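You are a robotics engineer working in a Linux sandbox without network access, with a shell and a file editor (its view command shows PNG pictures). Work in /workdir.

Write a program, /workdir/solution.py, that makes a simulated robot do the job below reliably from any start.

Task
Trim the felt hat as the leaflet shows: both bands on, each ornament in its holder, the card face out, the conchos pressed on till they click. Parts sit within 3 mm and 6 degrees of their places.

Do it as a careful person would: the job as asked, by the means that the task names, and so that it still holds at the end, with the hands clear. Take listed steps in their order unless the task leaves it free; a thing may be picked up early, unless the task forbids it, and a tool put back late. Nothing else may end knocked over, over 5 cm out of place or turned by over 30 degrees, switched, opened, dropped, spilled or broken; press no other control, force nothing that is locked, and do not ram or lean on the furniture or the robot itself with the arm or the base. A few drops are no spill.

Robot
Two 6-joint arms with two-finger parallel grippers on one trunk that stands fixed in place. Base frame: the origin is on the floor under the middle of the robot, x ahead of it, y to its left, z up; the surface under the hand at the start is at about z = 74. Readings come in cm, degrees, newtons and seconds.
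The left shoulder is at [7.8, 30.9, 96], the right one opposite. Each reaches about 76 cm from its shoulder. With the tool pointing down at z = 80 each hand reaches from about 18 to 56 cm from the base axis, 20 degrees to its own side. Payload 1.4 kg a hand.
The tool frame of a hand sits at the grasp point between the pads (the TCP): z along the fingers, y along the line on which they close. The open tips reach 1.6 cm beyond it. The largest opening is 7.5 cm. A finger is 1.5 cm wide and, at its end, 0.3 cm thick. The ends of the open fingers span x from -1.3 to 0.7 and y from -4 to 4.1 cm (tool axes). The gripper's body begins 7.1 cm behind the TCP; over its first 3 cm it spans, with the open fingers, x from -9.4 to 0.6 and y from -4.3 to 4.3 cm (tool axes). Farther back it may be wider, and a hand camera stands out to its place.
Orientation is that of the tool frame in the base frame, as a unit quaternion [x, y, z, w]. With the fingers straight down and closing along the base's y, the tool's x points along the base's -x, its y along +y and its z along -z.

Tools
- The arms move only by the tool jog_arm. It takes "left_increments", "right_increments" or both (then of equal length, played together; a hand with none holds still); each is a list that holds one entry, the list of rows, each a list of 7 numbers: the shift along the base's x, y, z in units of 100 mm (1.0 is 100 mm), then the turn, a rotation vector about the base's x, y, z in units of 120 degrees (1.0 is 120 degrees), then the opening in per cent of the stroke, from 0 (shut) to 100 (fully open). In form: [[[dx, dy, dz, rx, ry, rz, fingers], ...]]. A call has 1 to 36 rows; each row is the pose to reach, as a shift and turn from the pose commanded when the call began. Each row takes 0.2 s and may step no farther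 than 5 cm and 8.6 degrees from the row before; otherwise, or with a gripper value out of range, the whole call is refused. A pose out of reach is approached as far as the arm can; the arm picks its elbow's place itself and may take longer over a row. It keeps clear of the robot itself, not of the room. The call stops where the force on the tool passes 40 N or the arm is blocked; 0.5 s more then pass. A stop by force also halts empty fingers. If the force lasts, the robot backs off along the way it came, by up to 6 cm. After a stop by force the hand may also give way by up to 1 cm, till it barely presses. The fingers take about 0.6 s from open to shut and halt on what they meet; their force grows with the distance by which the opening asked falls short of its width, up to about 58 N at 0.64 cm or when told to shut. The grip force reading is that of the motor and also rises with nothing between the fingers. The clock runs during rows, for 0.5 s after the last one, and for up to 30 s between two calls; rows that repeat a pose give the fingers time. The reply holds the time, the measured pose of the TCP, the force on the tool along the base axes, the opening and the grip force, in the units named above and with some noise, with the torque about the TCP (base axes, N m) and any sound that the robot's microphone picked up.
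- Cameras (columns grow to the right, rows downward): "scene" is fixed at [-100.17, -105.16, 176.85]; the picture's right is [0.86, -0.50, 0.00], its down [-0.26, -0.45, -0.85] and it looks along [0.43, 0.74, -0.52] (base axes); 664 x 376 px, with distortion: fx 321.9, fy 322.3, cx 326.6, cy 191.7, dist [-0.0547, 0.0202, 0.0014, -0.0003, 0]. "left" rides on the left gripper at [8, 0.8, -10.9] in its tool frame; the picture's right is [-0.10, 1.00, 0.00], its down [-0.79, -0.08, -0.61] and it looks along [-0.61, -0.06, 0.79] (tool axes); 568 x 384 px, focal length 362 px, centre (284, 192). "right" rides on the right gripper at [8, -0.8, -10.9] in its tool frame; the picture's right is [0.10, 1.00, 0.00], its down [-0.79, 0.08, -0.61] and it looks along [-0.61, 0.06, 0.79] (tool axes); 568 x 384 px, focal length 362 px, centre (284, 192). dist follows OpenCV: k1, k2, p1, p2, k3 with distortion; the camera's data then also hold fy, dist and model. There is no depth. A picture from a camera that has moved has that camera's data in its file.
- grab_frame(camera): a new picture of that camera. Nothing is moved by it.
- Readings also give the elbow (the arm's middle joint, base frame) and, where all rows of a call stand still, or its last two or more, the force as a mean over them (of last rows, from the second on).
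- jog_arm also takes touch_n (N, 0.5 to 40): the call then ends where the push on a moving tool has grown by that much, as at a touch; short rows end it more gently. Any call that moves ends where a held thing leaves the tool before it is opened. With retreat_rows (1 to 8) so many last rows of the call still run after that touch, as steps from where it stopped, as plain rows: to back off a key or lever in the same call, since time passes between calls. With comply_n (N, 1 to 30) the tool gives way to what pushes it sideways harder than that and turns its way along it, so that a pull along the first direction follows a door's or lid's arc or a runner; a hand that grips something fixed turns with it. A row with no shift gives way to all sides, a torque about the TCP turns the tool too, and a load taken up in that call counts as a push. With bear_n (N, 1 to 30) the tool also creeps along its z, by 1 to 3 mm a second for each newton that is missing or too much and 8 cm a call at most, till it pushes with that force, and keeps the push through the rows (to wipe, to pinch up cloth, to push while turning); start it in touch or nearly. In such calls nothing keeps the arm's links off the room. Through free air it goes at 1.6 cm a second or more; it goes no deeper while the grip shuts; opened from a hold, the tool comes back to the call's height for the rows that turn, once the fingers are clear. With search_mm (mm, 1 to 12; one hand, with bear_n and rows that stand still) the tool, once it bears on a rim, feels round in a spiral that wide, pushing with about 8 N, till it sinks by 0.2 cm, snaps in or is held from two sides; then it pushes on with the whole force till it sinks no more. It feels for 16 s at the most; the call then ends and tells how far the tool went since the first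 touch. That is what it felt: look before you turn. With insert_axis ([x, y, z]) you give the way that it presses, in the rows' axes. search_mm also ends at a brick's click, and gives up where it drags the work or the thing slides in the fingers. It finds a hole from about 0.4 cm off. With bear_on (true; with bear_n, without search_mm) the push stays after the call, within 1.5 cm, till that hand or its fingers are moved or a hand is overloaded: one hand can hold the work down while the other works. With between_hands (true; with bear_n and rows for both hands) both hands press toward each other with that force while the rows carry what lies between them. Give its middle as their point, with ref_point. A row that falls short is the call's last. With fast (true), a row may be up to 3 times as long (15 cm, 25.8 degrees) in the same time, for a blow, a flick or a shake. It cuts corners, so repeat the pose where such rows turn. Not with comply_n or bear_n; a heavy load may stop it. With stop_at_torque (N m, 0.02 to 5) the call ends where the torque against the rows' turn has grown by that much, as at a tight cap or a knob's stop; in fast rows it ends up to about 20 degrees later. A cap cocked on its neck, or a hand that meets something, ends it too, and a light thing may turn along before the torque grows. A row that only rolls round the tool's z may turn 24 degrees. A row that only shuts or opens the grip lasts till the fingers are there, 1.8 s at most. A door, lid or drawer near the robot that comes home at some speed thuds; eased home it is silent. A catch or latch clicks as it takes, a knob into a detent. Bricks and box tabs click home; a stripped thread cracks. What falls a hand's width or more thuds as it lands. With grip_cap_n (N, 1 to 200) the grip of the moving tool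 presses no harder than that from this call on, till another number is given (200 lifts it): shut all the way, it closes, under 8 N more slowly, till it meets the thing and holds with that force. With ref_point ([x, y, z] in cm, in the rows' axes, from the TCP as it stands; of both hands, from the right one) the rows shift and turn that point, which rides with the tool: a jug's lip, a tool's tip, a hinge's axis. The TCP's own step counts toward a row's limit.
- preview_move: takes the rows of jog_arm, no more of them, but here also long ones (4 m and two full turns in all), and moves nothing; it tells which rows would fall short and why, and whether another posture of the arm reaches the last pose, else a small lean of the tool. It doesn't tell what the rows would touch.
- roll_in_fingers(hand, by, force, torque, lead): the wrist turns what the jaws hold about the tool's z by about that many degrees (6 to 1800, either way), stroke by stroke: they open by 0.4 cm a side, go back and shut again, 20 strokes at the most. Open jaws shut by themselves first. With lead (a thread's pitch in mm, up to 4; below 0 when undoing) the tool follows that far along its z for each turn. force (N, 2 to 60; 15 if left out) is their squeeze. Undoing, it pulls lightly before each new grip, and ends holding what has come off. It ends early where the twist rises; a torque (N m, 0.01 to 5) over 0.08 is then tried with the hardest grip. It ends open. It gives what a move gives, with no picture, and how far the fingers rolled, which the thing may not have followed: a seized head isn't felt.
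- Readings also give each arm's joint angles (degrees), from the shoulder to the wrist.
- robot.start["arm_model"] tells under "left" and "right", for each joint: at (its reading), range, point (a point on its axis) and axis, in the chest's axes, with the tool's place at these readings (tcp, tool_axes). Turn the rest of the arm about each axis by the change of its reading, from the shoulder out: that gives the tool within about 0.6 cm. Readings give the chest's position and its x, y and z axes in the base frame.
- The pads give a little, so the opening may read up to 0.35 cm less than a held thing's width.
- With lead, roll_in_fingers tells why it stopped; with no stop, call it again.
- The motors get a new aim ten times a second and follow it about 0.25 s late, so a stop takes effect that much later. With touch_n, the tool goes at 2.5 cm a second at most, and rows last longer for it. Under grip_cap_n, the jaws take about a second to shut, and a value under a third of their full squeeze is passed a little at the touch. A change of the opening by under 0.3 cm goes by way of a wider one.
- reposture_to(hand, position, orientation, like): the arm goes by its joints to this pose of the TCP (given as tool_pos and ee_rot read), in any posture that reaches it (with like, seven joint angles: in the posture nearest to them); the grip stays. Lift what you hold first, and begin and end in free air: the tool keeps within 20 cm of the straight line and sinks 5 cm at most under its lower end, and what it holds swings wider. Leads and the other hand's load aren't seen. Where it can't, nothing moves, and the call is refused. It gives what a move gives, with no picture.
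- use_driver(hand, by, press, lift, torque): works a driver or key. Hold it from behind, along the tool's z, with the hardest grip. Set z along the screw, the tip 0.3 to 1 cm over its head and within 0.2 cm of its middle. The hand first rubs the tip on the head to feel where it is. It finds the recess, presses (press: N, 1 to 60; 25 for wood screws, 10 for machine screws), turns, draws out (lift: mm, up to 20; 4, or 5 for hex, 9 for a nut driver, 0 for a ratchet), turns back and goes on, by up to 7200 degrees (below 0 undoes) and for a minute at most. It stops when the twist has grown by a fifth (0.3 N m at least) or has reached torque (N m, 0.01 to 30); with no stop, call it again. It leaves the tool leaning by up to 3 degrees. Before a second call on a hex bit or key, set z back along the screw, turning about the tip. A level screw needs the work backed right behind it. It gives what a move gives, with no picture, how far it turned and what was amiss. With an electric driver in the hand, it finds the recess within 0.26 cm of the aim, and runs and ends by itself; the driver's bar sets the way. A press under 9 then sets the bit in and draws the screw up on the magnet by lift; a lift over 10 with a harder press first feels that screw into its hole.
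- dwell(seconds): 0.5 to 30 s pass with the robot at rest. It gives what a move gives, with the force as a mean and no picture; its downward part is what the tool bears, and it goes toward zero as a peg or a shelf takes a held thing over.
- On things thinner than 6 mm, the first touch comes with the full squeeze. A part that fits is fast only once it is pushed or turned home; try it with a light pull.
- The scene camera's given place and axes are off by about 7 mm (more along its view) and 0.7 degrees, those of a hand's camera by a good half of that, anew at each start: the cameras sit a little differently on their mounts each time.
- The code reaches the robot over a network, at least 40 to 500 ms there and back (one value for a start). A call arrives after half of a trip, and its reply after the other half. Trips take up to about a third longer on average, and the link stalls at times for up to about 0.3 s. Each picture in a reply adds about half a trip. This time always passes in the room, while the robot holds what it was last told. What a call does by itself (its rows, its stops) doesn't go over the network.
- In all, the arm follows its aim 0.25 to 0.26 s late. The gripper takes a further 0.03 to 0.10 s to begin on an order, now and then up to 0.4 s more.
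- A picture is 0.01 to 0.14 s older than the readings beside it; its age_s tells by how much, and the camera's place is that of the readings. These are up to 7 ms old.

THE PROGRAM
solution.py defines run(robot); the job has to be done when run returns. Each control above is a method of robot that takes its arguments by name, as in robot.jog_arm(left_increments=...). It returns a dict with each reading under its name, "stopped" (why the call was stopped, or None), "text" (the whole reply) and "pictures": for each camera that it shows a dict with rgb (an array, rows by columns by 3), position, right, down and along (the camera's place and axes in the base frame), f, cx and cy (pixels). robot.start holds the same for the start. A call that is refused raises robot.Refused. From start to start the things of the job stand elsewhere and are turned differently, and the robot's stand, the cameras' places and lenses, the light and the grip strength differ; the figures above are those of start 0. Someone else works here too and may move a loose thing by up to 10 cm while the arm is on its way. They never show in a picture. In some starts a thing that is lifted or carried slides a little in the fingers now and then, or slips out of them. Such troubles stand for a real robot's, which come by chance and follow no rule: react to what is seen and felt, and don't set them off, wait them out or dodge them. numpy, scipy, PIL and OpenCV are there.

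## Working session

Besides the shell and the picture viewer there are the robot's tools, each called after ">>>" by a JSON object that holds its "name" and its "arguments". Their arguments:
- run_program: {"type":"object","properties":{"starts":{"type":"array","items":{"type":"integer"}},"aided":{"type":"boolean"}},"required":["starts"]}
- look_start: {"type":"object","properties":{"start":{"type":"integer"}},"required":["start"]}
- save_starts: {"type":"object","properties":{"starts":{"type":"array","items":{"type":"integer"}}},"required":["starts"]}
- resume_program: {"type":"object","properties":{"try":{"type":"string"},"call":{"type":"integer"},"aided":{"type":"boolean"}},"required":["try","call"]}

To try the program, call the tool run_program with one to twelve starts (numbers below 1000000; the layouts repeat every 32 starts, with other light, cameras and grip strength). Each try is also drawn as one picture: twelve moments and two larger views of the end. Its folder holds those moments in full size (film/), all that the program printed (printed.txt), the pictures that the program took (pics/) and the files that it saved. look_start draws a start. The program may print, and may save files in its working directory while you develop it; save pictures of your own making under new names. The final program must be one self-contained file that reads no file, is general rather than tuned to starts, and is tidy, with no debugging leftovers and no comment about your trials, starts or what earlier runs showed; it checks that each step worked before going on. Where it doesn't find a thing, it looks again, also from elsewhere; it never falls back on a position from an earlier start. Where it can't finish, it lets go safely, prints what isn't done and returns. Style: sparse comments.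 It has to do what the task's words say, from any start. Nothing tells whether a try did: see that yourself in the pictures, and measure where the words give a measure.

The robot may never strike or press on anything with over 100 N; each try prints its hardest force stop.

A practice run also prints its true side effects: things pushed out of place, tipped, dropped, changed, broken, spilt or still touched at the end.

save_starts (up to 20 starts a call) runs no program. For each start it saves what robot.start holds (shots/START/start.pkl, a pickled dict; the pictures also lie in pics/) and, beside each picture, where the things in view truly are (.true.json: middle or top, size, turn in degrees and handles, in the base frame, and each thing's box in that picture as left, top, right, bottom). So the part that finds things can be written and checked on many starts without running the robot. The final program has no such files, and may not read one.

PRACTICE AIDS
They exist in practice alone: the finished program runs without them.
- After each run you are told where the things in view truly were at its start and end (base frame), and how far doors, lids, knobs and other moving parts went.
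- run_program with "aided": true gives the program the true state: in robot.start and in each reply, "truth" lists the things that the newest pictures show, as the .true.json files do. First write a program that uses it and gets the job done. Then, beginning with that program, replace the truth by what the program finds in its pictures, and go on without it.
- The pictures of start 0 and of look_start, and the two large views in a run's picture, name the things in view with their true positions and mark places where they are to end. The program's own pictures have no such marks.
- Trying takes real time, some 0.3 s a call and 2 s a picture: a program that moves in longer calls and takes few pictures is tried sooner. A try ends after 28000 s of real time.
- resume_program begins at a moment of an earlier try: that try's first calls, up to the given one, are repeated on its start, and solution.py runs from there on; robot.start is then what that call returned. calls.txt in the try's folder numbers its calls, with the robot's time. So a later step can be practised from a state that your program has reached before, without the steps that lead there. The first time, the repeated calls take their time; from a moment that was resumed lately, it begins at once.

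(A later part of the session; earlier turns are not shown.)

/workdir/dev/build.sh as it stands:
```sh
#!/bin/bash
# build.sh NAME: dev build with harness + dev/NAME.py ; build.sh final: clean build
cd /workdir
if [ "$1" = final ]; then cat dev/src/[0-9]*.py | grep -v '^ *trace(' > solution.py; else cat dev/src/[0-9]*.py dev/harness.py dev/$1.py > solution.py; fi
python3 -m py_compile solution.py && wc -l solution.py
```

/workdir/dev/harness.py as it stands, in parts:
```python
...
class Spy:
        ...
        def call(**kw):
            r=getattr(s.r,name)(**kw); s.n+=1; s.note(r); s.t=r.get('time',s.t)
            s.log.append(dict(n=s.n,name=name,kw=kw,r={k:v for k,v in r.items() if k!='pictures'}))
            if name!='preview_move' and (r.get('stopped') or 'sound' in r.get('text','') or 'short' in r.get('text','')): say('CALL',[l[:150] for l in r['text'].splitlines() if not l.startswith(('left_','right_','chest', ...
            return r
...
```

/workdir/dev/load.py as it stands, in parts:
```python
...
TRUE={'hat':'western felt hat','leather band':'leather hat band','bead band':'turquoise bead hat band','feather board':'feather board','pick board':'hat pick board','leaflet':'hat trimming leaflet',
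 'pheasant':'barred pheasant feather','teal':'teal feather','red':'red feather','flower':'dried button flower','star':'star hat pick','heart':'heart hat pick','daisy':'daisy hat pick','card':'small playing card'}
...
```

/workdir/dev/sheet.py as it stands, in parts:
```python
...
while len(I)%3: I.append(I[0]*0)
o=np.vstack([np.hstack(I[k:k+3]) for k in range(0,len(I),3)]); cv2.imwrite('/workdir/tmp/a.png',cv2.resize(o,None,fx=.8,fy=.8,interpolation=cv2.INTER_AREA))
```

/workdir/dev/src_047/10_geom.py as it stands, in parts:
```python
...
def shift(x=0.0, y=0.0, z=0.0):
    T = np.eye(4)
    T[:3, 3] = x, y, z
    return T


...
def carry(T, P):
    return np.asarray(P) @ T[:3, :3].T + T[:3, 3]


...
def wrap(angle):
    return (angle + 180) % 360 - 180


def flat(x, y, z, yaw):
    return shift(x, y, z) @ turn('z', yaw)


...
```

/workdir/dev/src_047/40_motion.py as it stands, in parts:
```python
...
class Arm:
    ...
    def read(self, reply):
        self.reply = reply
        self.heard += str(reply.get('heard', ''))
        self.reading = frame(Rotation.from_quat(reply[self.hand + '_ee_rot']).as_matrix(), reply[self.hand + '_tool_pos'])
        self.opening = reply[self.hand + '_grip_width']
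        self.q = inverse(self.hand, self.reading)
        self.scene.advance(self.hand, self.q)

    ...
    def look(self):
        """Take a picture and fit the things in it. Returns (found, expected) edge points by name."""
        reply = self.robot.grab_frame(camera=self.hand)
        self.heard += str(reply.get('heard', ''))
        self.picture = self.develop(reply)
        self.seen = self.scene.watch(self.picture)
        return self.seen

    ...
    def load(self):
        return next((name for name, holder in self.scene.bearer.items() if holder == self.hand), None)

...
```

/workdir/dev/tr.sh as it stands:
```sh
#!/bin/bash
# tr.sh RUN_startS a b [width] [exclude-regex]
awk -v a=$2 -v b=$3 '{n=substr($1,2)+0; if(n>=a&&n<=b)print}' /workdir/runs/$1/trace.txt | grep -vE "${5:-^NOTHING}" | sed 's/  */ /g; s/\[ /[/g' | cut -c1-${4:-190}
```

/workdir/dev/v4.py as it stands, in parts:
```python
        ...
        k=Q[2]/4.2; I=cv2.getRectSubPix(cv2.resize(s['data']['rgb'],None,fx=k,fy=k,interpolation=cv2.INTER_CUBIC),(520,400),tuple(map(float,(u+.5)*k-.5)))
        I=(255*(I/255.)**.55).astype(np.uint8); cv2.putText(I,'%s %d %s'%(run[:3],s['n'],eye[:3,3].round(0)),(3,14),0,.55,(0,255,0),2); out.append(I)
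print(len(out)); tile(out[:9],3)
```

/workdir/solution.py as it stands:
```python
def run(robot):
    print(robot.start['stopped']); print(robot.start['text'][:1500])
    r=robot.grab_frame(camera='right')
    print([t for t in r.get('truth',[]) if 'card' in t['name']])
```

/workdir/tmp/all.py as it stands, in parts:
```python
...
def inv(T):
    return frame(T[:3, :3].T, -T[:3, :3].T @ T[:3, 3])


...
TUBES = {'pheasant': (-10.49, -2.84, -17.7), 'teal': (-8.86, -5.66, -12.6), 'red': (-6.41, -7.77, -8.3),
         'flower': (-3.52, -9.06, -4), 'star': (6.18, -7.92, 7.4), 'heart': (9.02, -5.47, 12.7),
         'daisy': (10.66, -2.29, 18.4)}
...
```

```bash
cd /workdir && dev/build.sh final; for d in runs/047_start*; do echo "$(basename $d) $(grep reposture $d/calls.txt | awk '{print $1}' | tr '\n' ' ')"; done; dev/tr.sh 040_start285 605 614 200; dev/tr.sh 040_start283 195 206 200; python3 - <<'E'
import pickle,glob
for f in sorted(glob.glob('/workdir/runs/*/log.pkl')):
    try: L=pickle.load(open(f,'rb'))
    except Exception as e: continue
    L=L['log'] if isinstance(L,dict) and 'log' in L else []
    for e in L:
        r=e.get('r',{})
        if 'left the' in str(r.get('stopped')) or 'thud' in str(r.get('heard')): 
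            h='left' if 'left_increments' in e['kw'] else 'right'
            print(f.split('/')[3],e['n'],len(L),str(r.get('stopped'))[:60],r.get('heard'),r.get(h+'_tool_pos'),len(e['kw'].get(h+'_increments',[[]])[0]))
E
```

```text
2270 solution.py
047_start416 
047_start417 
047_start418 451 
047_start420 133 236 239 242 
047_start421 
047_start422 
047_start423 
047_start428 
047_start429 
047_start436 
047_start440 
047_start441 
[612 646s] CALL ["right joints allow a turn about the tool's z of: [10.0, -60.0]", 'stopped in row 2 (right hand): the held thing left the tool; the commanded pose is now the measured one']
[613 647s] grip concho 1 0.00 [0.17 -0.14 0.74 -0.18 -0.72 0.09]
[203 395s] grip concho 1 2.10 [0.35 -0.12 0.11 0.14 0.34 -0.59]
[204 396s] CALL ["left joints allow a turn about the tool's z of: [80.0, -150.0]", 'stopped in row 4 (left hand): the held thing left the tool; the commanded pose is now the measured one']
[205 397s] FAILED concho 1 the concho 1 slipped out of the fingers
040_start283 204 1061 stopped in row 4 (left hand): the held thing left the tool;  None [64.0, 15.01, 77.32] 6
040_start285 612 1468 stopped in row 2 (right hand): the held thing left the tool; None [26.99, 16.21, 77.23] 2
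043_start289 43 1980 stopped in row 8 (left hand): the held thing left the tool;  None [46.66, 31.3, 89.46] 36
044_start324 41 748 stopped in row 9 (left hand): the held thing left the tool;  None [32.41, 36.62, 89.55] 36
```

```bash
cd /workdir && cat > dev/sheet2.py <<'E'
"""sheet2.py run call... : the picture taken at or just before each call"""
import sys,cv2,numpy as np,glob,os
I=[]
for a in sys.argv[1:]:
    if '_' in a:
        r=a; g=[int(l.split()[0]) for l in open('/workdir/runs/%s/calls.txt'%r) if 'grab_frame' in l]
        fs=sorted((f for f in glob.glob('/workdir/runs/%s/pics/*.png'%r) if not os.path.basename(f).startswith('000_')),key=lambda f:int(os.path.basename(f).split('_')[0])); continue
    k=max(k for k,n in enumerate(g) if n<=int(a)); i=cv2.imread(fs[k]); cv2.putText(i,'%s %d %s'%(r[-3:],g[k],fs[k][-9:-4]),(5,20),0,.6,(0,255,0),2); I.append(i)
while len(I)%3: I.append(I[0]*0)
o=np.vstack([np.hstack(I[k:k+3]) for k in range(0,len(I),3)]); cv2.imwrite('/workdir/tmp/a.png',cv2.resize(o,None,fx=.75,fy=.75,interpolation=cv2.INTER_AREA))
E
sed -n 432,475p runs/047_start418/calls.txt | awk '{printf "%s:%s:%s ",$1,$2,substr($4,1,1)}'; echo; sed -n 222,250p runs/047_start420/calls.txt | awk '{printf "%s:%s:%s ",$1,$2,substr($4,1,1)}'; python3 dev/sheet2.py 047_start418 440 447 458 464 047_start420 232 247
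```

```text
432:664.5:g 433:670.5:j 434:670.5:g 435:673.9:j 436:677.9:j 437:678.0:g 438:679.5:j 439:680.3:j 440:680.4:g 441:682.5:j 442:683.7:j 443:685.0:j 444:685.1:g 445:687.0:j 446:687.8:j 447:688.5:j 448:690.9:j 449:691.9:j 450:693.3:j 451:694.1:r 452:695.3:j 453:697.5:j 454:702.5:j 455:704.1:j 456:704.2:g 457:711.5:j 458:711.6:g 459:715.4:j 460:720.3:j 461:720.3:g 462:725.2:j 463:725.3:g 464:729.1:j 465:733.3:j 466:733.4:g 467:735.7:j 468:736.5:j 469:736.5:g 470:738.6:j 471:739.4:j 472:740.2:j 473:740.2:g 474:741.7:j 475:743.5:j 
222:448.9:g 223:450.6:j 224:451.4:j 225:452.2:j 226:452.3:g 227:453.2:j 228:454.1:j 229:454.9:j 230:456.6:j 231:457.6:j 232:459.4:j 233:459.5:g 234:467.9:j 235:469.9:j 236:470.7:r 237:472.9:j 238:476.1:j 239:476.9:r 240:479.0:j 241:481.7:j 242:482.5:r 243:484.6:j 244:492.6:j 245:496.4:j 246:496.5:g 247:499.4:j 248:500.6:j 249:502.6:j 250:502.6:g 
```

View /workdir/tmp/a.png

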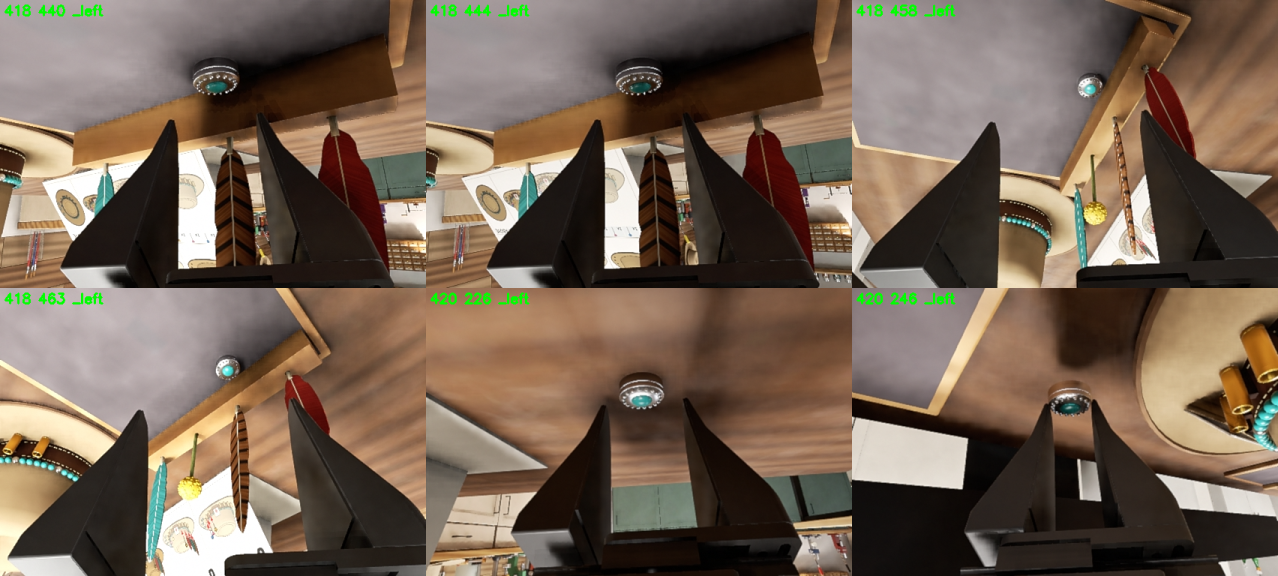

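```bash
cd /workdir && export OMP_NUM_THREADS=1 && cat > dev/final.py <<'E'
exec(open('/workdir/dev/load.py').read())
for f in sorted(sum((glob.glob('/workdir/runs/%s_*/log.pkl'%r) for r in sys.argv[1:]),[])):
    T={}
    for e in pickle.load(open(f,'rb'))['log']:
        for t in e['r'].get('truth') or []: T[t['name']]=t
    g=lambda n:T[TRUE[n]]; h,l,b=g('hat'),g('leather band'),g('bead band')
    H=flat(*h['centre'][:2],74,h['yaw']); Lp=flat(*l['centre'][:2],74,l['yaw'])@shift(y=.5)
    s='%s L %+d (%.1f %.1f) B %+d (%.1f %.1f) |'%(f.split('/')[3][-3:],wrap(l['yaw']-h['yaw']),*(inv(H)@Lp)[:2,3],(b['yaw']-h['yaw']+90)%180-90,*carry(inv(H),b['centre'])[:2])
    for n in TUBES: s+=' %s %+d/%d'%(n[:2],round(wrap(g(n)['yaw']-l['yaw']-TUBES[n][2])),g(n)['tilt'])
    print(s,'card %+d/%d'%(wrap(g('card')['yaw']-l['yaw']),g('card')['tilt']))
E
python3 dev/final.py 040 044 045
```

```text
256 L +1 (-0.1 -0.1) B +0 (-0.1 -0.1) | ph -1/5 te +0/4 re -1/4 fl -1/3 st +1/5 he -1/5 da +5/1 card +0/4
257 L -3 (-0.0 0.0) B -1 (0.0 0.1) | ph -104/3 te -1/5 re -1/5 fl -2/5 st +0/4 he -1/5 da +0/5 card +0/4
258 L +2 (-0.1 -0.1) B +0 (-0.2 -0.1) | ph +0/5 te -1/4 re +1/5 fl -2/5 st +0/4 he -1/3 da +0/2 card +0/3
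260 L -1 (0.2 -0.2) B +3 (0.1 -0.0) | ph +0/3 te +0/4 re -1/4 fl -1/5 st +0/5 he -1/4 da +0/5 card +1/0
267 L +2 (0.1 0.1) B +2 (0.0 0.1) | ph -1/1 te +0/2 re +0/2 fl +0/4 st +0/5 he -1/4 da +0/5 card -2/0
270 L +2 (-0.0 -0.1) B +0 (0.0 -0.2) | ph +0/2 te +0/3 re -1/4 fl -1/4 st +0/4 he +0/5 da +0/3 card +0/0
276 L +0 (-0.0 0.1) B +0 (-0.2 0.0) | ph +0/1 te +1/5 re -2/5 fl +0/5 st -2/5 he +1/5 da +0/5 card +0/4
278 L +3 (0.2 -0.0) B +1 (0.1 0.0) | ph -1/5 te -73/78 re -7/4 fl -2/4 st +1/3 he -14/4 da +0/2 card +0/6
280 L +5 (0.1 -0.0) B +5 (0.1 -0.0) | ph +0/5 te -1/5 re -56/90 fl -1/5 st +174/81 he +70/91 da +0/5 card +0/4
282 L +3 (0.1 0.0) B +6 (0.0 0.0) | ph +101/2 te -31/4 re -54/5 fl -58/4 st -1/5 he +0/3 da +0/3 card +0/4
283 L +1 (0.1 -0.1) B +2 (0.1 0.0) | ph +0/5 te +0/5 re -1/5 fl -1/5 st +0/4 he -1/5 da +0/5 card +0/0
285 L +2 (-0.0 -0.1) B -1 (-0.1 -0.1) | ph +0/1 te +0/2 re +0/5 fl -1/5 st +0/2 he +0/3 da +0/5 card +0/4
320 L +1 (0.2 0.1) B +0 (0.2 0.0) | ph +1/1 te +1/4 re +0/3 fl -1/5 st -1/5 he +0/4 da +1/5 card +0/0
322 L +1 (0.1 0.1) B -1 (0.0 -0.1) | ph +1/4 te +1/4 re +0/4 fl -1/5 st +1/5 he +0/4 da +1/5 card -1/0
323 L +1 (0.1 -0.1) B +0 (-0.1 -0.1) | ph +1/5 te +0/5 re -1/1 fl -1/5 st -1/5 he -1/4 da +0/2 card +0/5
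324 L -1 (0.2 -0.0) B +3 (0.0 0.1) | ph +1/2 te +0/4 re +0/4 fl -1/4 st +0/4 he -1/2 da +0/3 card +0/5
326 L -1 (-0.1 -0.0) B +0 (0.0 0.1) | ph +0/2 te +0/5 re -1/4 fl -1/5 st +2/5 he +0/5 da +1/4 card +0/4
327 L -1 (0.2 -0.2) B +2 (0.1 -0.1) | ph +0/4 te +0/4 re -1/4 fl -2/5 st +1/5 he -1/5 da +0/2 card +1/0
328 L +0 (0.1 -0.2) B +0 (0.1 -0.1) | ph +0/2 te +1/2 re +0/4 fl +0/5 st +1/4 he +0/5 da +1/5 card +0/6
329 L -2 (0.2 -0.1) B -1 (0.2 -0.0) | ph +0/5 te +0/5 re +1/4 fl +0/2 st +1/3 he +0/4 da +1/5 card +1/0
330 L +1 (0.2 -0.0) B +0 (0.0 0.0) | ph +2/4 te -1/4 re -1/1 fl +0/4 st +1/3 he +3/4 da +0/2 card +0/6
331 L +0 (0.1 -0.1) B +3 (0.0 0.0) | ph +1/2 te +0/5 re +0/2 fl -1/4 st +1/4 he +0/4 da +0/5 card +0/6
334 L +3 (-0.0 -0.1) B +0 (0.1 0.0) | ph +0/2 te -1/4 re +0/2 fl -1/4 st +0/5 he +0/4 da +0/5 card -2/0
347 L +1 (-0.0 -0.0) B +0 (0.0 -0.1) | ph -1/5 te +0/5 re +0/5 fl -1/3 st +1/5 he +0/5 da +0/3 card +0/3
355 L +1 (-0.0 -0.2) B -2 (0.0 -0.1) | ph +0/2 te +0/4 re +0/4 fl +0/2 st +0/5 he +0/5 da +1/5 card -1/0
361 L +2 (-0.0 -0.1) B -2 (-0.0 -0.1) | ph +1/5 te -1/3 re -1/3 fl -1/4 st +0/3 he -1/4 da +0/3 card -2/0
366 L +2 (-0.1 -0.2) B -1 (0.0 0.0) | ph +0/3 te +0/4 re -1/4 fl -1/5 st +0/5 he -1/3 da +0/2 card -1/0
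368 L +0 (0.2 0.0) B +4 (0.1 0.0) | ph +1/3 te +0/4 re +0/4 fl -1/5 st +0/4 he -1/4 da +1/5 card +0/0
369 L +0 (0.1 -0.2) B +0 (0.0 -0.1) | ph +2/5 te +0/3 re +0/5 fl +0/2 st +1/4 he +0/4 da +0/2 card +0/0
370 L +1 (-0.0 -0.1) B -1 (-0.0 -0.1) | ph +0/4 te +0/3 re -1/4 fl +0/5 st +3/5 he +0/5 da +0/5 card +1/0
371 L +2 (0.1 -0.0) B +1 (0.0 -0.1) | ph +0/3 te -1/2 re -1/5 fl +0/4 st +0/3 he -1/4 da +0/2 card +0/6
373 L -1 (0.0 -0.1) B +1 (-0.1 -0.1) | ph +1/1 te +0/4 re +0/4 fl +0/5 st +2/5 he +0/4 da +1/3 card +0/0
375 L -3 (-0.1 0.0) B +0 (0.0 0.0) | ph +0/2 te -1/4 re +0/4 fl +0/5 st +1/5 he +0/3 da +0/2 card +4/71
380 L +2 (-0.1 -0.1) B -2 (0.0 -0.1) | ph +0/5 te +1/5 re +0/2 fl +4/5 st +0/4 he +0/5 da +1/5 card -2/0
382 L -1 (0.1 -0.0) B +0 (0.0 0.0) | ph +0/2 te +0/3 re +0/4 fl +0/5 st +1/4 he +0/3 da +0/2 card +0/0
383 L -1 (0.2 -0.1) B +2 (-0.0 -0.1) | ph +0/2 te +0/5 re +0/2 fl -2/4 st +1/5 he +0/5 da +0/5 card +0/0
```

```bash
cd /workdir; ls; ls runs | tail -30; wc -l solution.py; diff -r dev/src dev/src_047 && echo same; ls runs/047_start416 runs/047_start416/film; cat runs/047_start416/printed.txt
```

```text
__pycache__
dev
pics
runs
sheet.py
shots
solution.py
start0
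tmp
045_start366
045_start368
045_start369
045_start370
045_start371
045_start373
045_start375
045_start380
045_start382
045_start383
046_start303
046_start329
046_start331
046_start368
046_start373
046_start375
047_start416
047_start417
047_start418
047_start420
047_start421
047_start422
047_start423
047_start428
047_start429
047_start436
047_start440
047_start441
048_start420
049_start420
2270 solution.py
same
runs/047_start416:
calls.txt
film
film.png
pics
printed.txt
solution.py

runs/047_start416/film:
00_0s.png
01_66s.png
02_154s.png
03_218s.png
04_305s.png
05_423s.png
06_523s.png
07_727s.png
08_1001s.png
09_1234s.png
10_1446s.png
11_1632s.png
```

View /workdir/runs/047_start416/film.png

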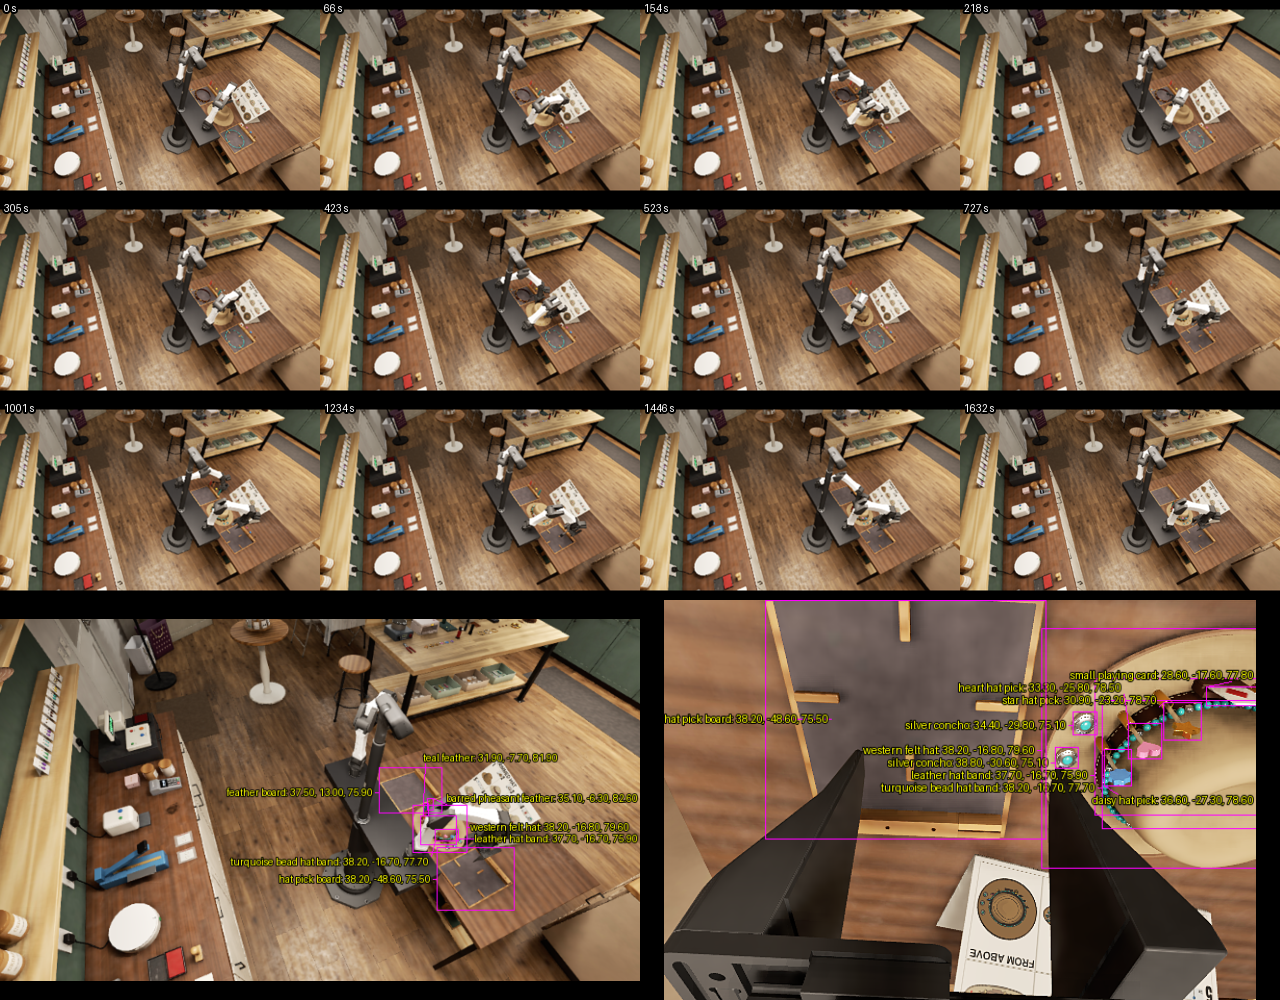

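```bash
cd /workdir; cat dev/src/80_run.py; cat dev/src/60_concho.py
```

```text
    # ------------------------------------------------------------ the steps in their order

    def back_off(self):
        """Raise both hands out of whatever they are in."""
        for arm in self.arms.values():
            if arm.asked == 0 and not arm.load:
                arm.set_fingers(2)
            if arm.tool[2, 3] < 92:
                arm.withdraw(5 * UP)

    def home(self, arm):
        """The tool pose that has the held thing where it was taken from; a band may have swung in the fingers since."""
        tool, thing = arm.origin
        level = thing @ inv(self.scene.value[arm.load])
        return level if arm.load in BANDS and slack(arm.joints_for(level)) > 3 else tool

    def put_back(self, arm):
        arm.travel(arm.eased(shift(z=3.6) @ self.home(arm)))
        arm.look()
        self.let_go(arm)

    def let_go(self, arm):
        name = arm.load
        arm.slide(self.home(arm), 0.3, False)
        arm.set_fingers(arm.grip + 1)
        self.scene.hand_over(name, None, LYING)
        arm.withdraw(6 * UP)

    def recover(self, failure):
        self.back_off()
        if isinstance(failure, (Moved, Dropped)):
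            if failure.name in CONCHOS:
                self.scene.put(failure.name, shift(*self.scene[failure.name][:2, 3], TABLE))
            elif failure.name not in RACKS:
                self.find_again('hat' if failure.name in self.done else failure.name)

    def attempt(self, name, step, *arguments):
        """Try a step several times. If it does not work, leave the hands empty."""
        self.vouched, failure = set(), None
        for self.misses in range(5):
            try:
                if failure:
                    self.recover(failure)
                step(*arguments)
                self.done.append(name)
                trace('DONE', name)
                return True
            except Failed as trouble:
                failure = self.troubles[name] = trouble
                trace('FAILED', name, failure)
                if isinstance(failure, Hopeless):
                    break
        self.back_off()
        if self.holder(name):
            self.put_back(self.holder(name))
        return False

    def trim(self):
        if (self.attempt('survey', self.survey) and self.attempt('hat', self.turn_hat)
                and all(self.attempt(name, self.fit_band, name) for name in BANDS)):
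            self.attempt('sweep', self.sweep)
            # A concho that is hemmed in gets further turns, once the things round it are gone.
            for name in ('card', *CONCHOS, *CONCHOS, *STEMS, *CONCHOS):
                if name in ('card', 'flower'):
                    self.attempt('hat', self.place_hat, 49 if name == 'flower' else 99)
                if name not in self.done:
                    self.attempt(name, self.fit_concho if name in CONCHOS else self.fit_ornament, name)
        for hand, arm in self.arms.items():
            arm.travel(REST[hand])


def run(robot):
    job = Job(robot)
    try:
        job.trim()
    except (Failed, robot.Refused) as failure:
        print(f'Stopped: {failure}')
    for name in BANDS + ORDER:
        if name not in job.done:
            print(f'Not done: {name}. {job.troubles.get(name, "")}')

    # ------------------------------------------------------------ the conchos

    def concho_rests(self, eye, ray):
        """The poses in which a concho could rest with its stone on this ray: flat, or leaning on a board's rim."""
        def stone(z):
            return eye + ray * (TABLE + z - eye[2]) / ray[2]

        rests = [shift(*stone(1.0)[:2], TABLE)]
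        for board in (self.scene[name] for name in BOARDS):
            local = carry(inv(board), stone(1.35))[:2]
            outside = np.abs(local) - (12.5, 15)
            if outside.max() < 0.6:
                rests = [shift(*stone(1.86)[:2], TABLE + 0.86)]
            if -0.3 < outside.max() < 2.2:
                away = heading(board) + np.degrees(np.arctan2(*(np.sign(local) * (outside == outside.max()))[::-1]))
                rests.append(flat(*stone(1.4), away) @ turn('y', 25) @ shift(z=-1))
        return rests

    def concho_sightings(self, picture):
        """The poses in which a picture may show a concho that is not known yet."""
        scene = self.scene
        scene.advance(picture.hand, picture.q)
        camera = scene.camera(picture.hand)
        for u, radius in picture.turquoise_spots():
            ray = carry(camera, np.r_[(u - picture.centre) / picture.focal, 1]) - camera[:3, 3]
            depth = (TABLE + 1.3 - camera[2, 3]) / min(ray[2], -0.1)
            point = camera[:3, 3] + depth * ray
            if 0.25 < radius * depth / picture.focal < 0.75 and scene.clear_line(camera[:3, 3], point + UP):
                yield from (pose for pose in self.concho_rests(camera[:3, 3], ray)
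                            if all(np.linalg.norm((scene[name] - pose)[:2, 3]) > 2.2 for name in CONCHOS if name in scene))

    def spot_conchos(self, picture):
        scene = self.scene
        for pose in self.concho_sightings(picture):
            for name in [name for name in CONCHOS if name not in scene][:1]:
                trial = scene.copy()
                trial.put(name, pose, (0.25, 0.25, 0.1, 1, 4, 0.01) if tilt_of(pose) > 5 else (0.25, 0.25, 0.03, 0.2, 0.2, 0.01))
                found = trial.track(name, picture)[0]
                trace('spot', pose[:3, 3], tilt_of(pose), found)
                if found >= KINDS[name].enough:
                    scene.adopt(trial)

    def sweep(self):
        """Look over the table till all conchos are known."""
        for hand, *view in SWEEP:
            if not all(name in self.scene for name in CONCHOS):
                self.spot_conchos(self.glance(self.use(hand), *view))

    def find_concho(self, name):
        self.sweep()
        if name not in self.scene:
            raise Failed('a concho is not to be found')

    def inspect_concho(self, name, again=True):
        """Look at a concho from close by and from two sides, and settle how it rests. It may have been shifted."""
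        scene, pictures, tracked, trials = self.scene, [], [], []
        point = carry(scene[name], UP)
        arm = self.use('left' if point[1] > 0 else 'right')
        scene.doubt(name, (0.5, 0.5, 0, 0, 0, 0))
        for side in np.array([1, -1]) * (35 + 15 * self.misses):
            if seen := arm.view(point, arm.bearing(point) + side * np.array([1, 0.5, 1.7, 0, 2.3, 3]), 32 - 4 * self.misses, 19, [name]):
                self.check_round(point, seen)
                tracked += [(len(pictures), scene[name])] * (seen[name][0] > 20)
                pictures.append(arm.picture)
        scene.forget(name)
        if not pictures:
            return self.find_concho(name)
        sightings = [(k, pose) for k, picture in enumerate(pictures) for pose in self.concho_sightings(picture)
                     if np.linalg.norm(pose[:2, 3] - point[:2]) < 14]
        for k, pose in sightings or tracked:
            trial = scene.copy()
            trial.put(name, pose, (0.25, 0.25, 0.12, 1.5, 5, 0.01) if tilt_of(pose) > 5 else (0.25, 0.25, 0.03, 0.2, 0.2, 0.01))
            trials.append((sum(trial.track(name, picture)[0] for picture in pictures[k:] + pictures[:k]), trial))
        found, trial = max(trials, key=lambda trial: trial[0], default=(0, None))
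        trace('inspect', name, [(count, round(tilt_of(trial[name]))) for count, trial in trials], trial and trial[name][:3, 3], tc(point))
        if found < KINDS[name].enough:
            raise Failed('a concho is not where it was')
        scene.adopt(trial)
        if again and np.linalg.norm(scene[name][:2, 3] - point[:2]) > 3:
            self.inspect_concho(name, False)

    def rim_grasp(self, arm, name, place, pitch, opening):
        """The best grasp with this pitch round a concho at a place: (cost, grasp) or None."""
        grasps = [tip_grasp((0, 0, 0.2), yaw, pitch) for yaw in range(0, 360, 15)]
        sights = np.linspace([(place @ grasp @ MOUNT[arm.hand])[:3, 3] for grasp in grasps], place[:3, 3], 12)
        options = [(abs(pitch) / 25 + 2 * hidden, [place @ shift(*z * way_up(place)) @ grasp for z in (0, 4.2)], opening, grasp)
                   for grasp, hidden in zip(grasps, robot_solid(sights).min(0) < 0.8)]
        return self.rank(arm, options, [name], 0.55)

    def plan_carry(self, arm, name, start, end, steepest=20):
        """The cheapest way (cost, grasp at the start) to carry a concho between two places, or None."""
        plans = []
        for pitch in (0, 10, -10, 20, -20, -25, -29, 30, -33, -37, 38):
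            if abs(pitch) > steepest or (plans and abs(pitch) / 12.5 > min(plan[0] for plan in plans)):
                break
            taking = self.rim_grasp(arm, name, start, pitch, 3.9)
            leaving = taking and self.rim_grasp(arm, name, end, pitch, 3.3)
            if leaving:
                plans.append((taking[0] + leaving[0], taking[1]))
        return min(plans, key=lambda plan: plan[0], default=None)

    def relay_places(self, name):
        """Flat free places, those that suit both arms first."""
        P = np.array([(x, y, z) for x in range(26, 56, 2) for y in range(-20, 28, 2) for z in (TABLE, TABLE + 0.86)])
        rings = np.r_[oval(1.8, 1.8, -0.1, 8)[0], oval(3, 3, 1.6, 12)[0], oval(2.6, 2.6, 0.6, 12)[0]]
        d = self.scene.distance(P[:, None] + rings, [name])
        P = P[(d[:, :8] < 0).all(1) & (d[:, 8:] > 0.5).all(1)]
        far = np.max([np.linalg.norm((P - BASE[hand])[:, :2], axis=1) for hand in HANDS], 0)
        cost = np.maximum(far, 44) - 1.5 * np.minimum(self.scene.distance(P + 8 * UP, [name], 7), 7)
        return [shift(*p) for p in P[np.argsort(cost)][:60:3]]

    def lift_concho(self, arm, name, grasp):
        place = self.scene[name]
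        off = self.take(arm, name, grasp, 2.2 * way_up(place), 4.2, 2.3)
        self.scene.put(name, screw(off * (1, 0, 1, 0, 1, 0)) @ inv(grasp), (0.1, 0.1, 0.1, 1.5, 1.5, 0.01), arm.hand)
        arm.withdraw(3 * way_up(shift(*place[:3, 3])))
        arm.look()
        self.refit(arm)

    def held_plan(self, arm, name, place):
        """The best turn in which a held concho can be brought to a place: (cost, yaw) or None."""
        options = [(0, [place @ flat(0, 0, z, yaw) @ inv(self.scene.value[name]) for z in (0, 3.2)], 3.3, yaw) for yaw in range(0, 360, 10)]
        return self.rank(arm, options, [name], 0.55)

    def plan_fetch(self, name, start, dearest):
        """A way (cost, grasp, hand) to take up a concho from this place and set it down near the hat, or None."""
        plans = []
        for hand in sorted(HANDS, key=lambda hand: np.linalg.norm(start[:3, 3] - BASE[hand])):
            arm = self.arms[hand]
            if all(plan[0] > 4 for plan in plans) and (lift := self.plan_carry(arm, name, start, start, 40)) and lift[0] < 2 * dearest:
                plans += [(*plan, hand) for end in self.relay_places(name)[:12:3] if (plan := self.plan_carry(arm, name, start, end, 40))]
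        return min(plans, key=lambda plan: plan[0], default=None)

    def push_ways(self, name):
        """Straight ways over the free table, each with how far it ends from a place where a concho can be grasped."""
        start, ways = self.scene[name][:3, 3] * (1, 1, 0) + TABLE * UP, []
        funnel = np.array([oval(r, r, 0.7, 10)[0] for r in np.linspace(0.6 if tilt_of(self.scene[name]) > 5 else 1.5, 1.5, 10)])
        for length, angle in itertools.product((3.5, 5.5, 8, 11, 14), np.radians(range(0, 360, 15))):
            way = length * np.array([np.cos(angle), np.sin(angle), 0])
            if self.scene.distance(np.linspace(start + 2 * unit(way), start + way, 10)[:, None] + funnel, [name]).min() > 0.3:
                ways.append(way)
        ends = (start + way for way in ways)
        near = (end for end in ends if end[0] > 20.5 and min(np.linalg.norm((end - base)[:2]) for base in BASE.values()) < 61)
        good = list(itertools.islice((end for end in near if self.plan_fetch(name, shift(*end), 4)), 8))
        return [(min(np.linalg.norm(start + way - end) for end in good), way) for way in ways if good]

    def push_concho(self, name):
        """Push a concho that no hand can grasp along the table, with the flat of the shut fingers. They may rise as they go."""
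        scene, plans = self.scene, []

        def stroke(way, side, pitch, leans, count):
            """Tool poses from just behind the concho to the way's end, with the concho's place as their origin."""
            for part in np.linspace(0, 1, count):
                lean = np.interp(part, (0, 1), leans)
                R = turn('z', np.degrees(np.arctan2(way[1], way[0]))) @ turn('y', lean) @ aim((0, 0, 0), side, pitch)
                behind = 1.45 + 0.5 * np.tan(np.radians(max(lean, 0))) + 0.7 * (1 - part)
                yield shift(*part * way - behind * unit(way) + 0.25 * UP) @ R @ shift(-0.05, 0, -1.42)

        def there(T, height=0):
            return shift(*scene[name][:2, 3], TABLE + height) @ T

        ways = [(left, way) for left, way in self.push_ways(name) if left < 5]
        for hand, arm in self.arms.items():
            options = []
            for (left, way), side, pitch, lean in itertools.product(ways, (90, -90), (0, 10, -10, 18, -18, 28, -28),
                                                                    (-25, -12, 0, 15, 26, 35, 42, 48, 54, 59)):
                if slack(arm.joints_for(there(next(stroke(way, side, pitch, (lean, lean), 1))))) > 2:
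                    for leans in ((lean, lean), (lean, 0.75 * lean), (lean, 0.45 * lean)):
                        poses = list(stroke(way, side, pitch, leans, 3))
                        cost = left + np.linalg.norm(way) / 8 + abs(lean) / 40 + abs(pitch) / 15
                        options.append((cost, [there(poses[0], 2), *map(there, poses)], 0, (way, side, pitch, leans)))
            if plan := self.rank(arm, options, [name], 0.6):
                plans.append((*plan, hand))
        if not plans:
            raise Hopeless('a concho is out of reach')
        _, plan, hand = min(plans, key=lambda plan: plan[0])
        trace('plan drag', name, hand, [_], plan[0], plan[3][0], plan[1:])
        arm, poses = self.use(hand), list(stroke(*plan, 8))
        arm.travel(there(poses[0], 2), 0)
        for height in (2, 1.2, 0):
            arm.settle(there(poses[0], height), TIPS, 0.15, 3)
            seen = arm.look()
            trace('over', name, seen, scene[name][:3, 3], carry(arm.tool, 1.42 * UP), tc(scene[name][:3, 3]))
            if height == 2:
                self.check_round(scene[name][:3, 3], seen)
                if seen[name][1] > 15 and not seen[name][0]:
                    raise Moved(name)
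        path = [arm.joints_for(there(T)) for T in poses]
        arm.follow(list(itertools.takewhile(lambda q: slack(q) > 0, path)), 0.2)
        scene.put(name, shift(*scene[name][:2, 3] + plan[0][:2], TABLE))
        arm.withdraw(3 * UP - 0.5 * unit(plan[0]))
        self.inspect_concho(name)

    def take_concho(self, name, stud):
        """Take up a concho: with the right hand if that can carry it straight to its stud."""
        scene = self.scene
        if name not in scene:
            self.find_concho(name)
        self.inspect_concho(name)
        for _ in range(5):
            direct = tilt_of(scene[name]) < 5 and self.plan_carry(self.arms['right'], name, scene[name], stud)
            plan = (*direct, 'right') if direct and direct[0] < 4 else self.plan_fetch(name, scene[name], 8)
            if plan:
                trace('fetch', name, plan[0], plan[2], tilt_of(plan[1] @ DOWN))
                return self.lift_concho(self.use(plan[2]), name, plan[1])
            self.push_concho(name)
        raise Failed('a concho is out of reach')

    def relay(self, arm, name, stud):
        """Set the held concho down where the right hand can take it to its stud."""
        scene, plans = self.scene, []
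        for place in self.relay_places(name):
            first = self.held_plan(arm, name, place)
            second = first and self.plan_carry(self.arms['right'], name, place, stud)
            if second:
                plans.append((first[0] + second[0], place, first[1]))
            if len(plans) > 3 or (plans and plans[-1][0] < 1):
                break
        if not plans:
            raise Failed('there is no place to set a concho down')
        _, place, yaw = min(plans, key=lambda plan: plan[0])
        trace('relay', name, _, arm.hand, place[:3, 3])
        arm.travel(place @ flat(0, 0, 2.5, yaw) @ inv(scene.value[name]))
        arm.look()
        self.refit(arm)
        arm.slide(place @ flat(0, 0, -0.1, yaw) @ inv(scene.value[name]), pace=0.3, free=False)
        arm.set_fingers(3.4)
        scene.put(name, shift(*scene[name][:2, 3], place[2, 3]), (0.3, 0.3, 0.03, 0.2, 0.2, 0.01))
        arm.withdraw(4 * UP)
        if not arm.look()[name][0]:
            self.inspect_concho(name)

    def press_concho(self, arm, name, stud):
        scene = self.scene
        plan = self.held_plan(arm, name, scene['hat'] @ stud)
        if not plan:
            raise Failed('the stud is out of reach')

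        def goal(z, aside=(0, 0)):
            return scene['hat'] @ stud @ flat(*aside, z, plan[1]) @ inv(scene.value[name]), scene.value[name][:3, 3]

        def astray(aside):
            x, y, z = (inv(scene['hat'] @ stud) @ scene[name])[:3, 3]
            return z > 0.3 and np.hypot(x - aside[0], y - aside[1]) > 0.16

        arm.travel(goal(3.2)[0])
        self.recheck(arm)
        self.refit(arm)
        arm.settle(*goal(1.8), 0.15, 3)
        self.recheck(arm)
        self.refit(arm)
        arm.heard = ''
        for aside in [(0, 0)] * 4 + [(0.15, 0), (-0.15, 0), (0, 0.15), (0, -0.15)]:
            arm.settle(*goal(1, aside), 0.1, 3)
            self.recheck(arm)
            self.refit(arm)
            arm.settle(*goal(0.8, aside), 0.06, 4)
            for z in np.arange(0.15, -3, -0.5):
                arm.nudge(*goal(z, aside), free=False)
                trace('press', z, carry(inv(scene['hat'] @ stud), scene[name][:3, 3]), arm.reply[arm.hand + '_wrist_force'], arm.heard, tc(scene[name][:3, 3], 'hat'))
                if arm.heard or astray(aside) or arm.reply[arm.hand + '_wrist_force'][2] > 20:
                    break
            if 'snap' in arm.heard or 'click' in arm.heard:
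                break
            arm.nudge(*goal(1, aside), free=False)
        else:
            raise Failed('a concho does not click on')
        arm.nudge(*goal(0), free=False)
        arm.set_fingers(3.3)
        scene.put(name, stud @ turn('z', plan[1]), (0.05, 0.05, 0.05, 0.5, 0.5, 0.01), 'hat')
        arm.withdraw(4 * UP)
        arm.look()
        trace('check', name, arm.seen, tc(scene[name][:3, 3], 'hat'))

    def fit_concho(self, name):
        """A concho that is held steeply, or that would not click, is first set down and taken anew."""
        scene, right = self.scene, self.arms['right']
        stud, stale = shift(*STUDS[CONCHOS.index(name)], 0.6), self.holder(name)
        if not stale:
            self.take_concho(name, scene['hat'] @ stud)
        if stale or not right.load or tilt_of(inv(scene.value[name]) @ DOWN) > 24 or not self.held_plan(right, name, scene['hat'] @ stud):
            self.relay(self.use(self.holder(name).hand), name, scene['hat'] @ stud)
            plan = self.plan_carry(self.use('right'), name, scene[name], scene['hat'] @ stud)
            if not plan:
                raise Failed('a concho is out of reach')
            self.lift_concho(right, name, plan[1])
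        self.press_concho(right, name, stud)
```

```bash
cd /workdir; cat dev/sheet2.py; for s in 416 417 428 441; do echo == $s; grep -n -i "snap\|click" runs/047_start$s/calls.txt | cut -c1-200; ls runs/047_start$s/pics | wc -l; done; head -5 runs/047_start416/calls.txt | cut -c1-300
```

```text
"""sheet2.py run call... : the picture taken at or just before each call"""
import sys,cv2,numpy as np,glob,os
I=[]
for a in sys.argv[1:]:
    if '_' in a:
        r=a; g=[int(l.split()[0]) for l in open('/workdir/runs/%s/calls.txt'%r) if 'grab_frame' in l]
        fs=sorted((f for f in glob.glob('/workdir/runs/%s/pics/*.png'%r) if not os.path.basename(f).startswith('000_')),key=lambda f:int(os.path.basename(f).split('_')[0])); continue
    k=max(k for k,n in enumerate(g) if n<=int(a)); i=cv2.imread(fs[k]); cv2.putText(i,'%s %d %s'%(r[-3:],g[k],fs[k][-9:-4]),(5,20),0,.6,(0,255,0),2); I.append(i)
while len(I)%3: I.append(I[0]*0)
o=np.vstack([np.hstack(I[k:k+3]) for k in range(0,len(I),3)]); cv2.imwrite('/workdir/tmp/a.png',cv2.resize(o,None,fx=.75,fy=.75,interpolation=cv2.INTER_AREA))
== 416
430
== 417
416
== 428
356
== 441
378
1 3.8 s jog_arm
2 6.4 s jog_arm
3 6.7 s grab_frame
4 10.2 s jog_arm
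5 10.5 s grab_frame
```

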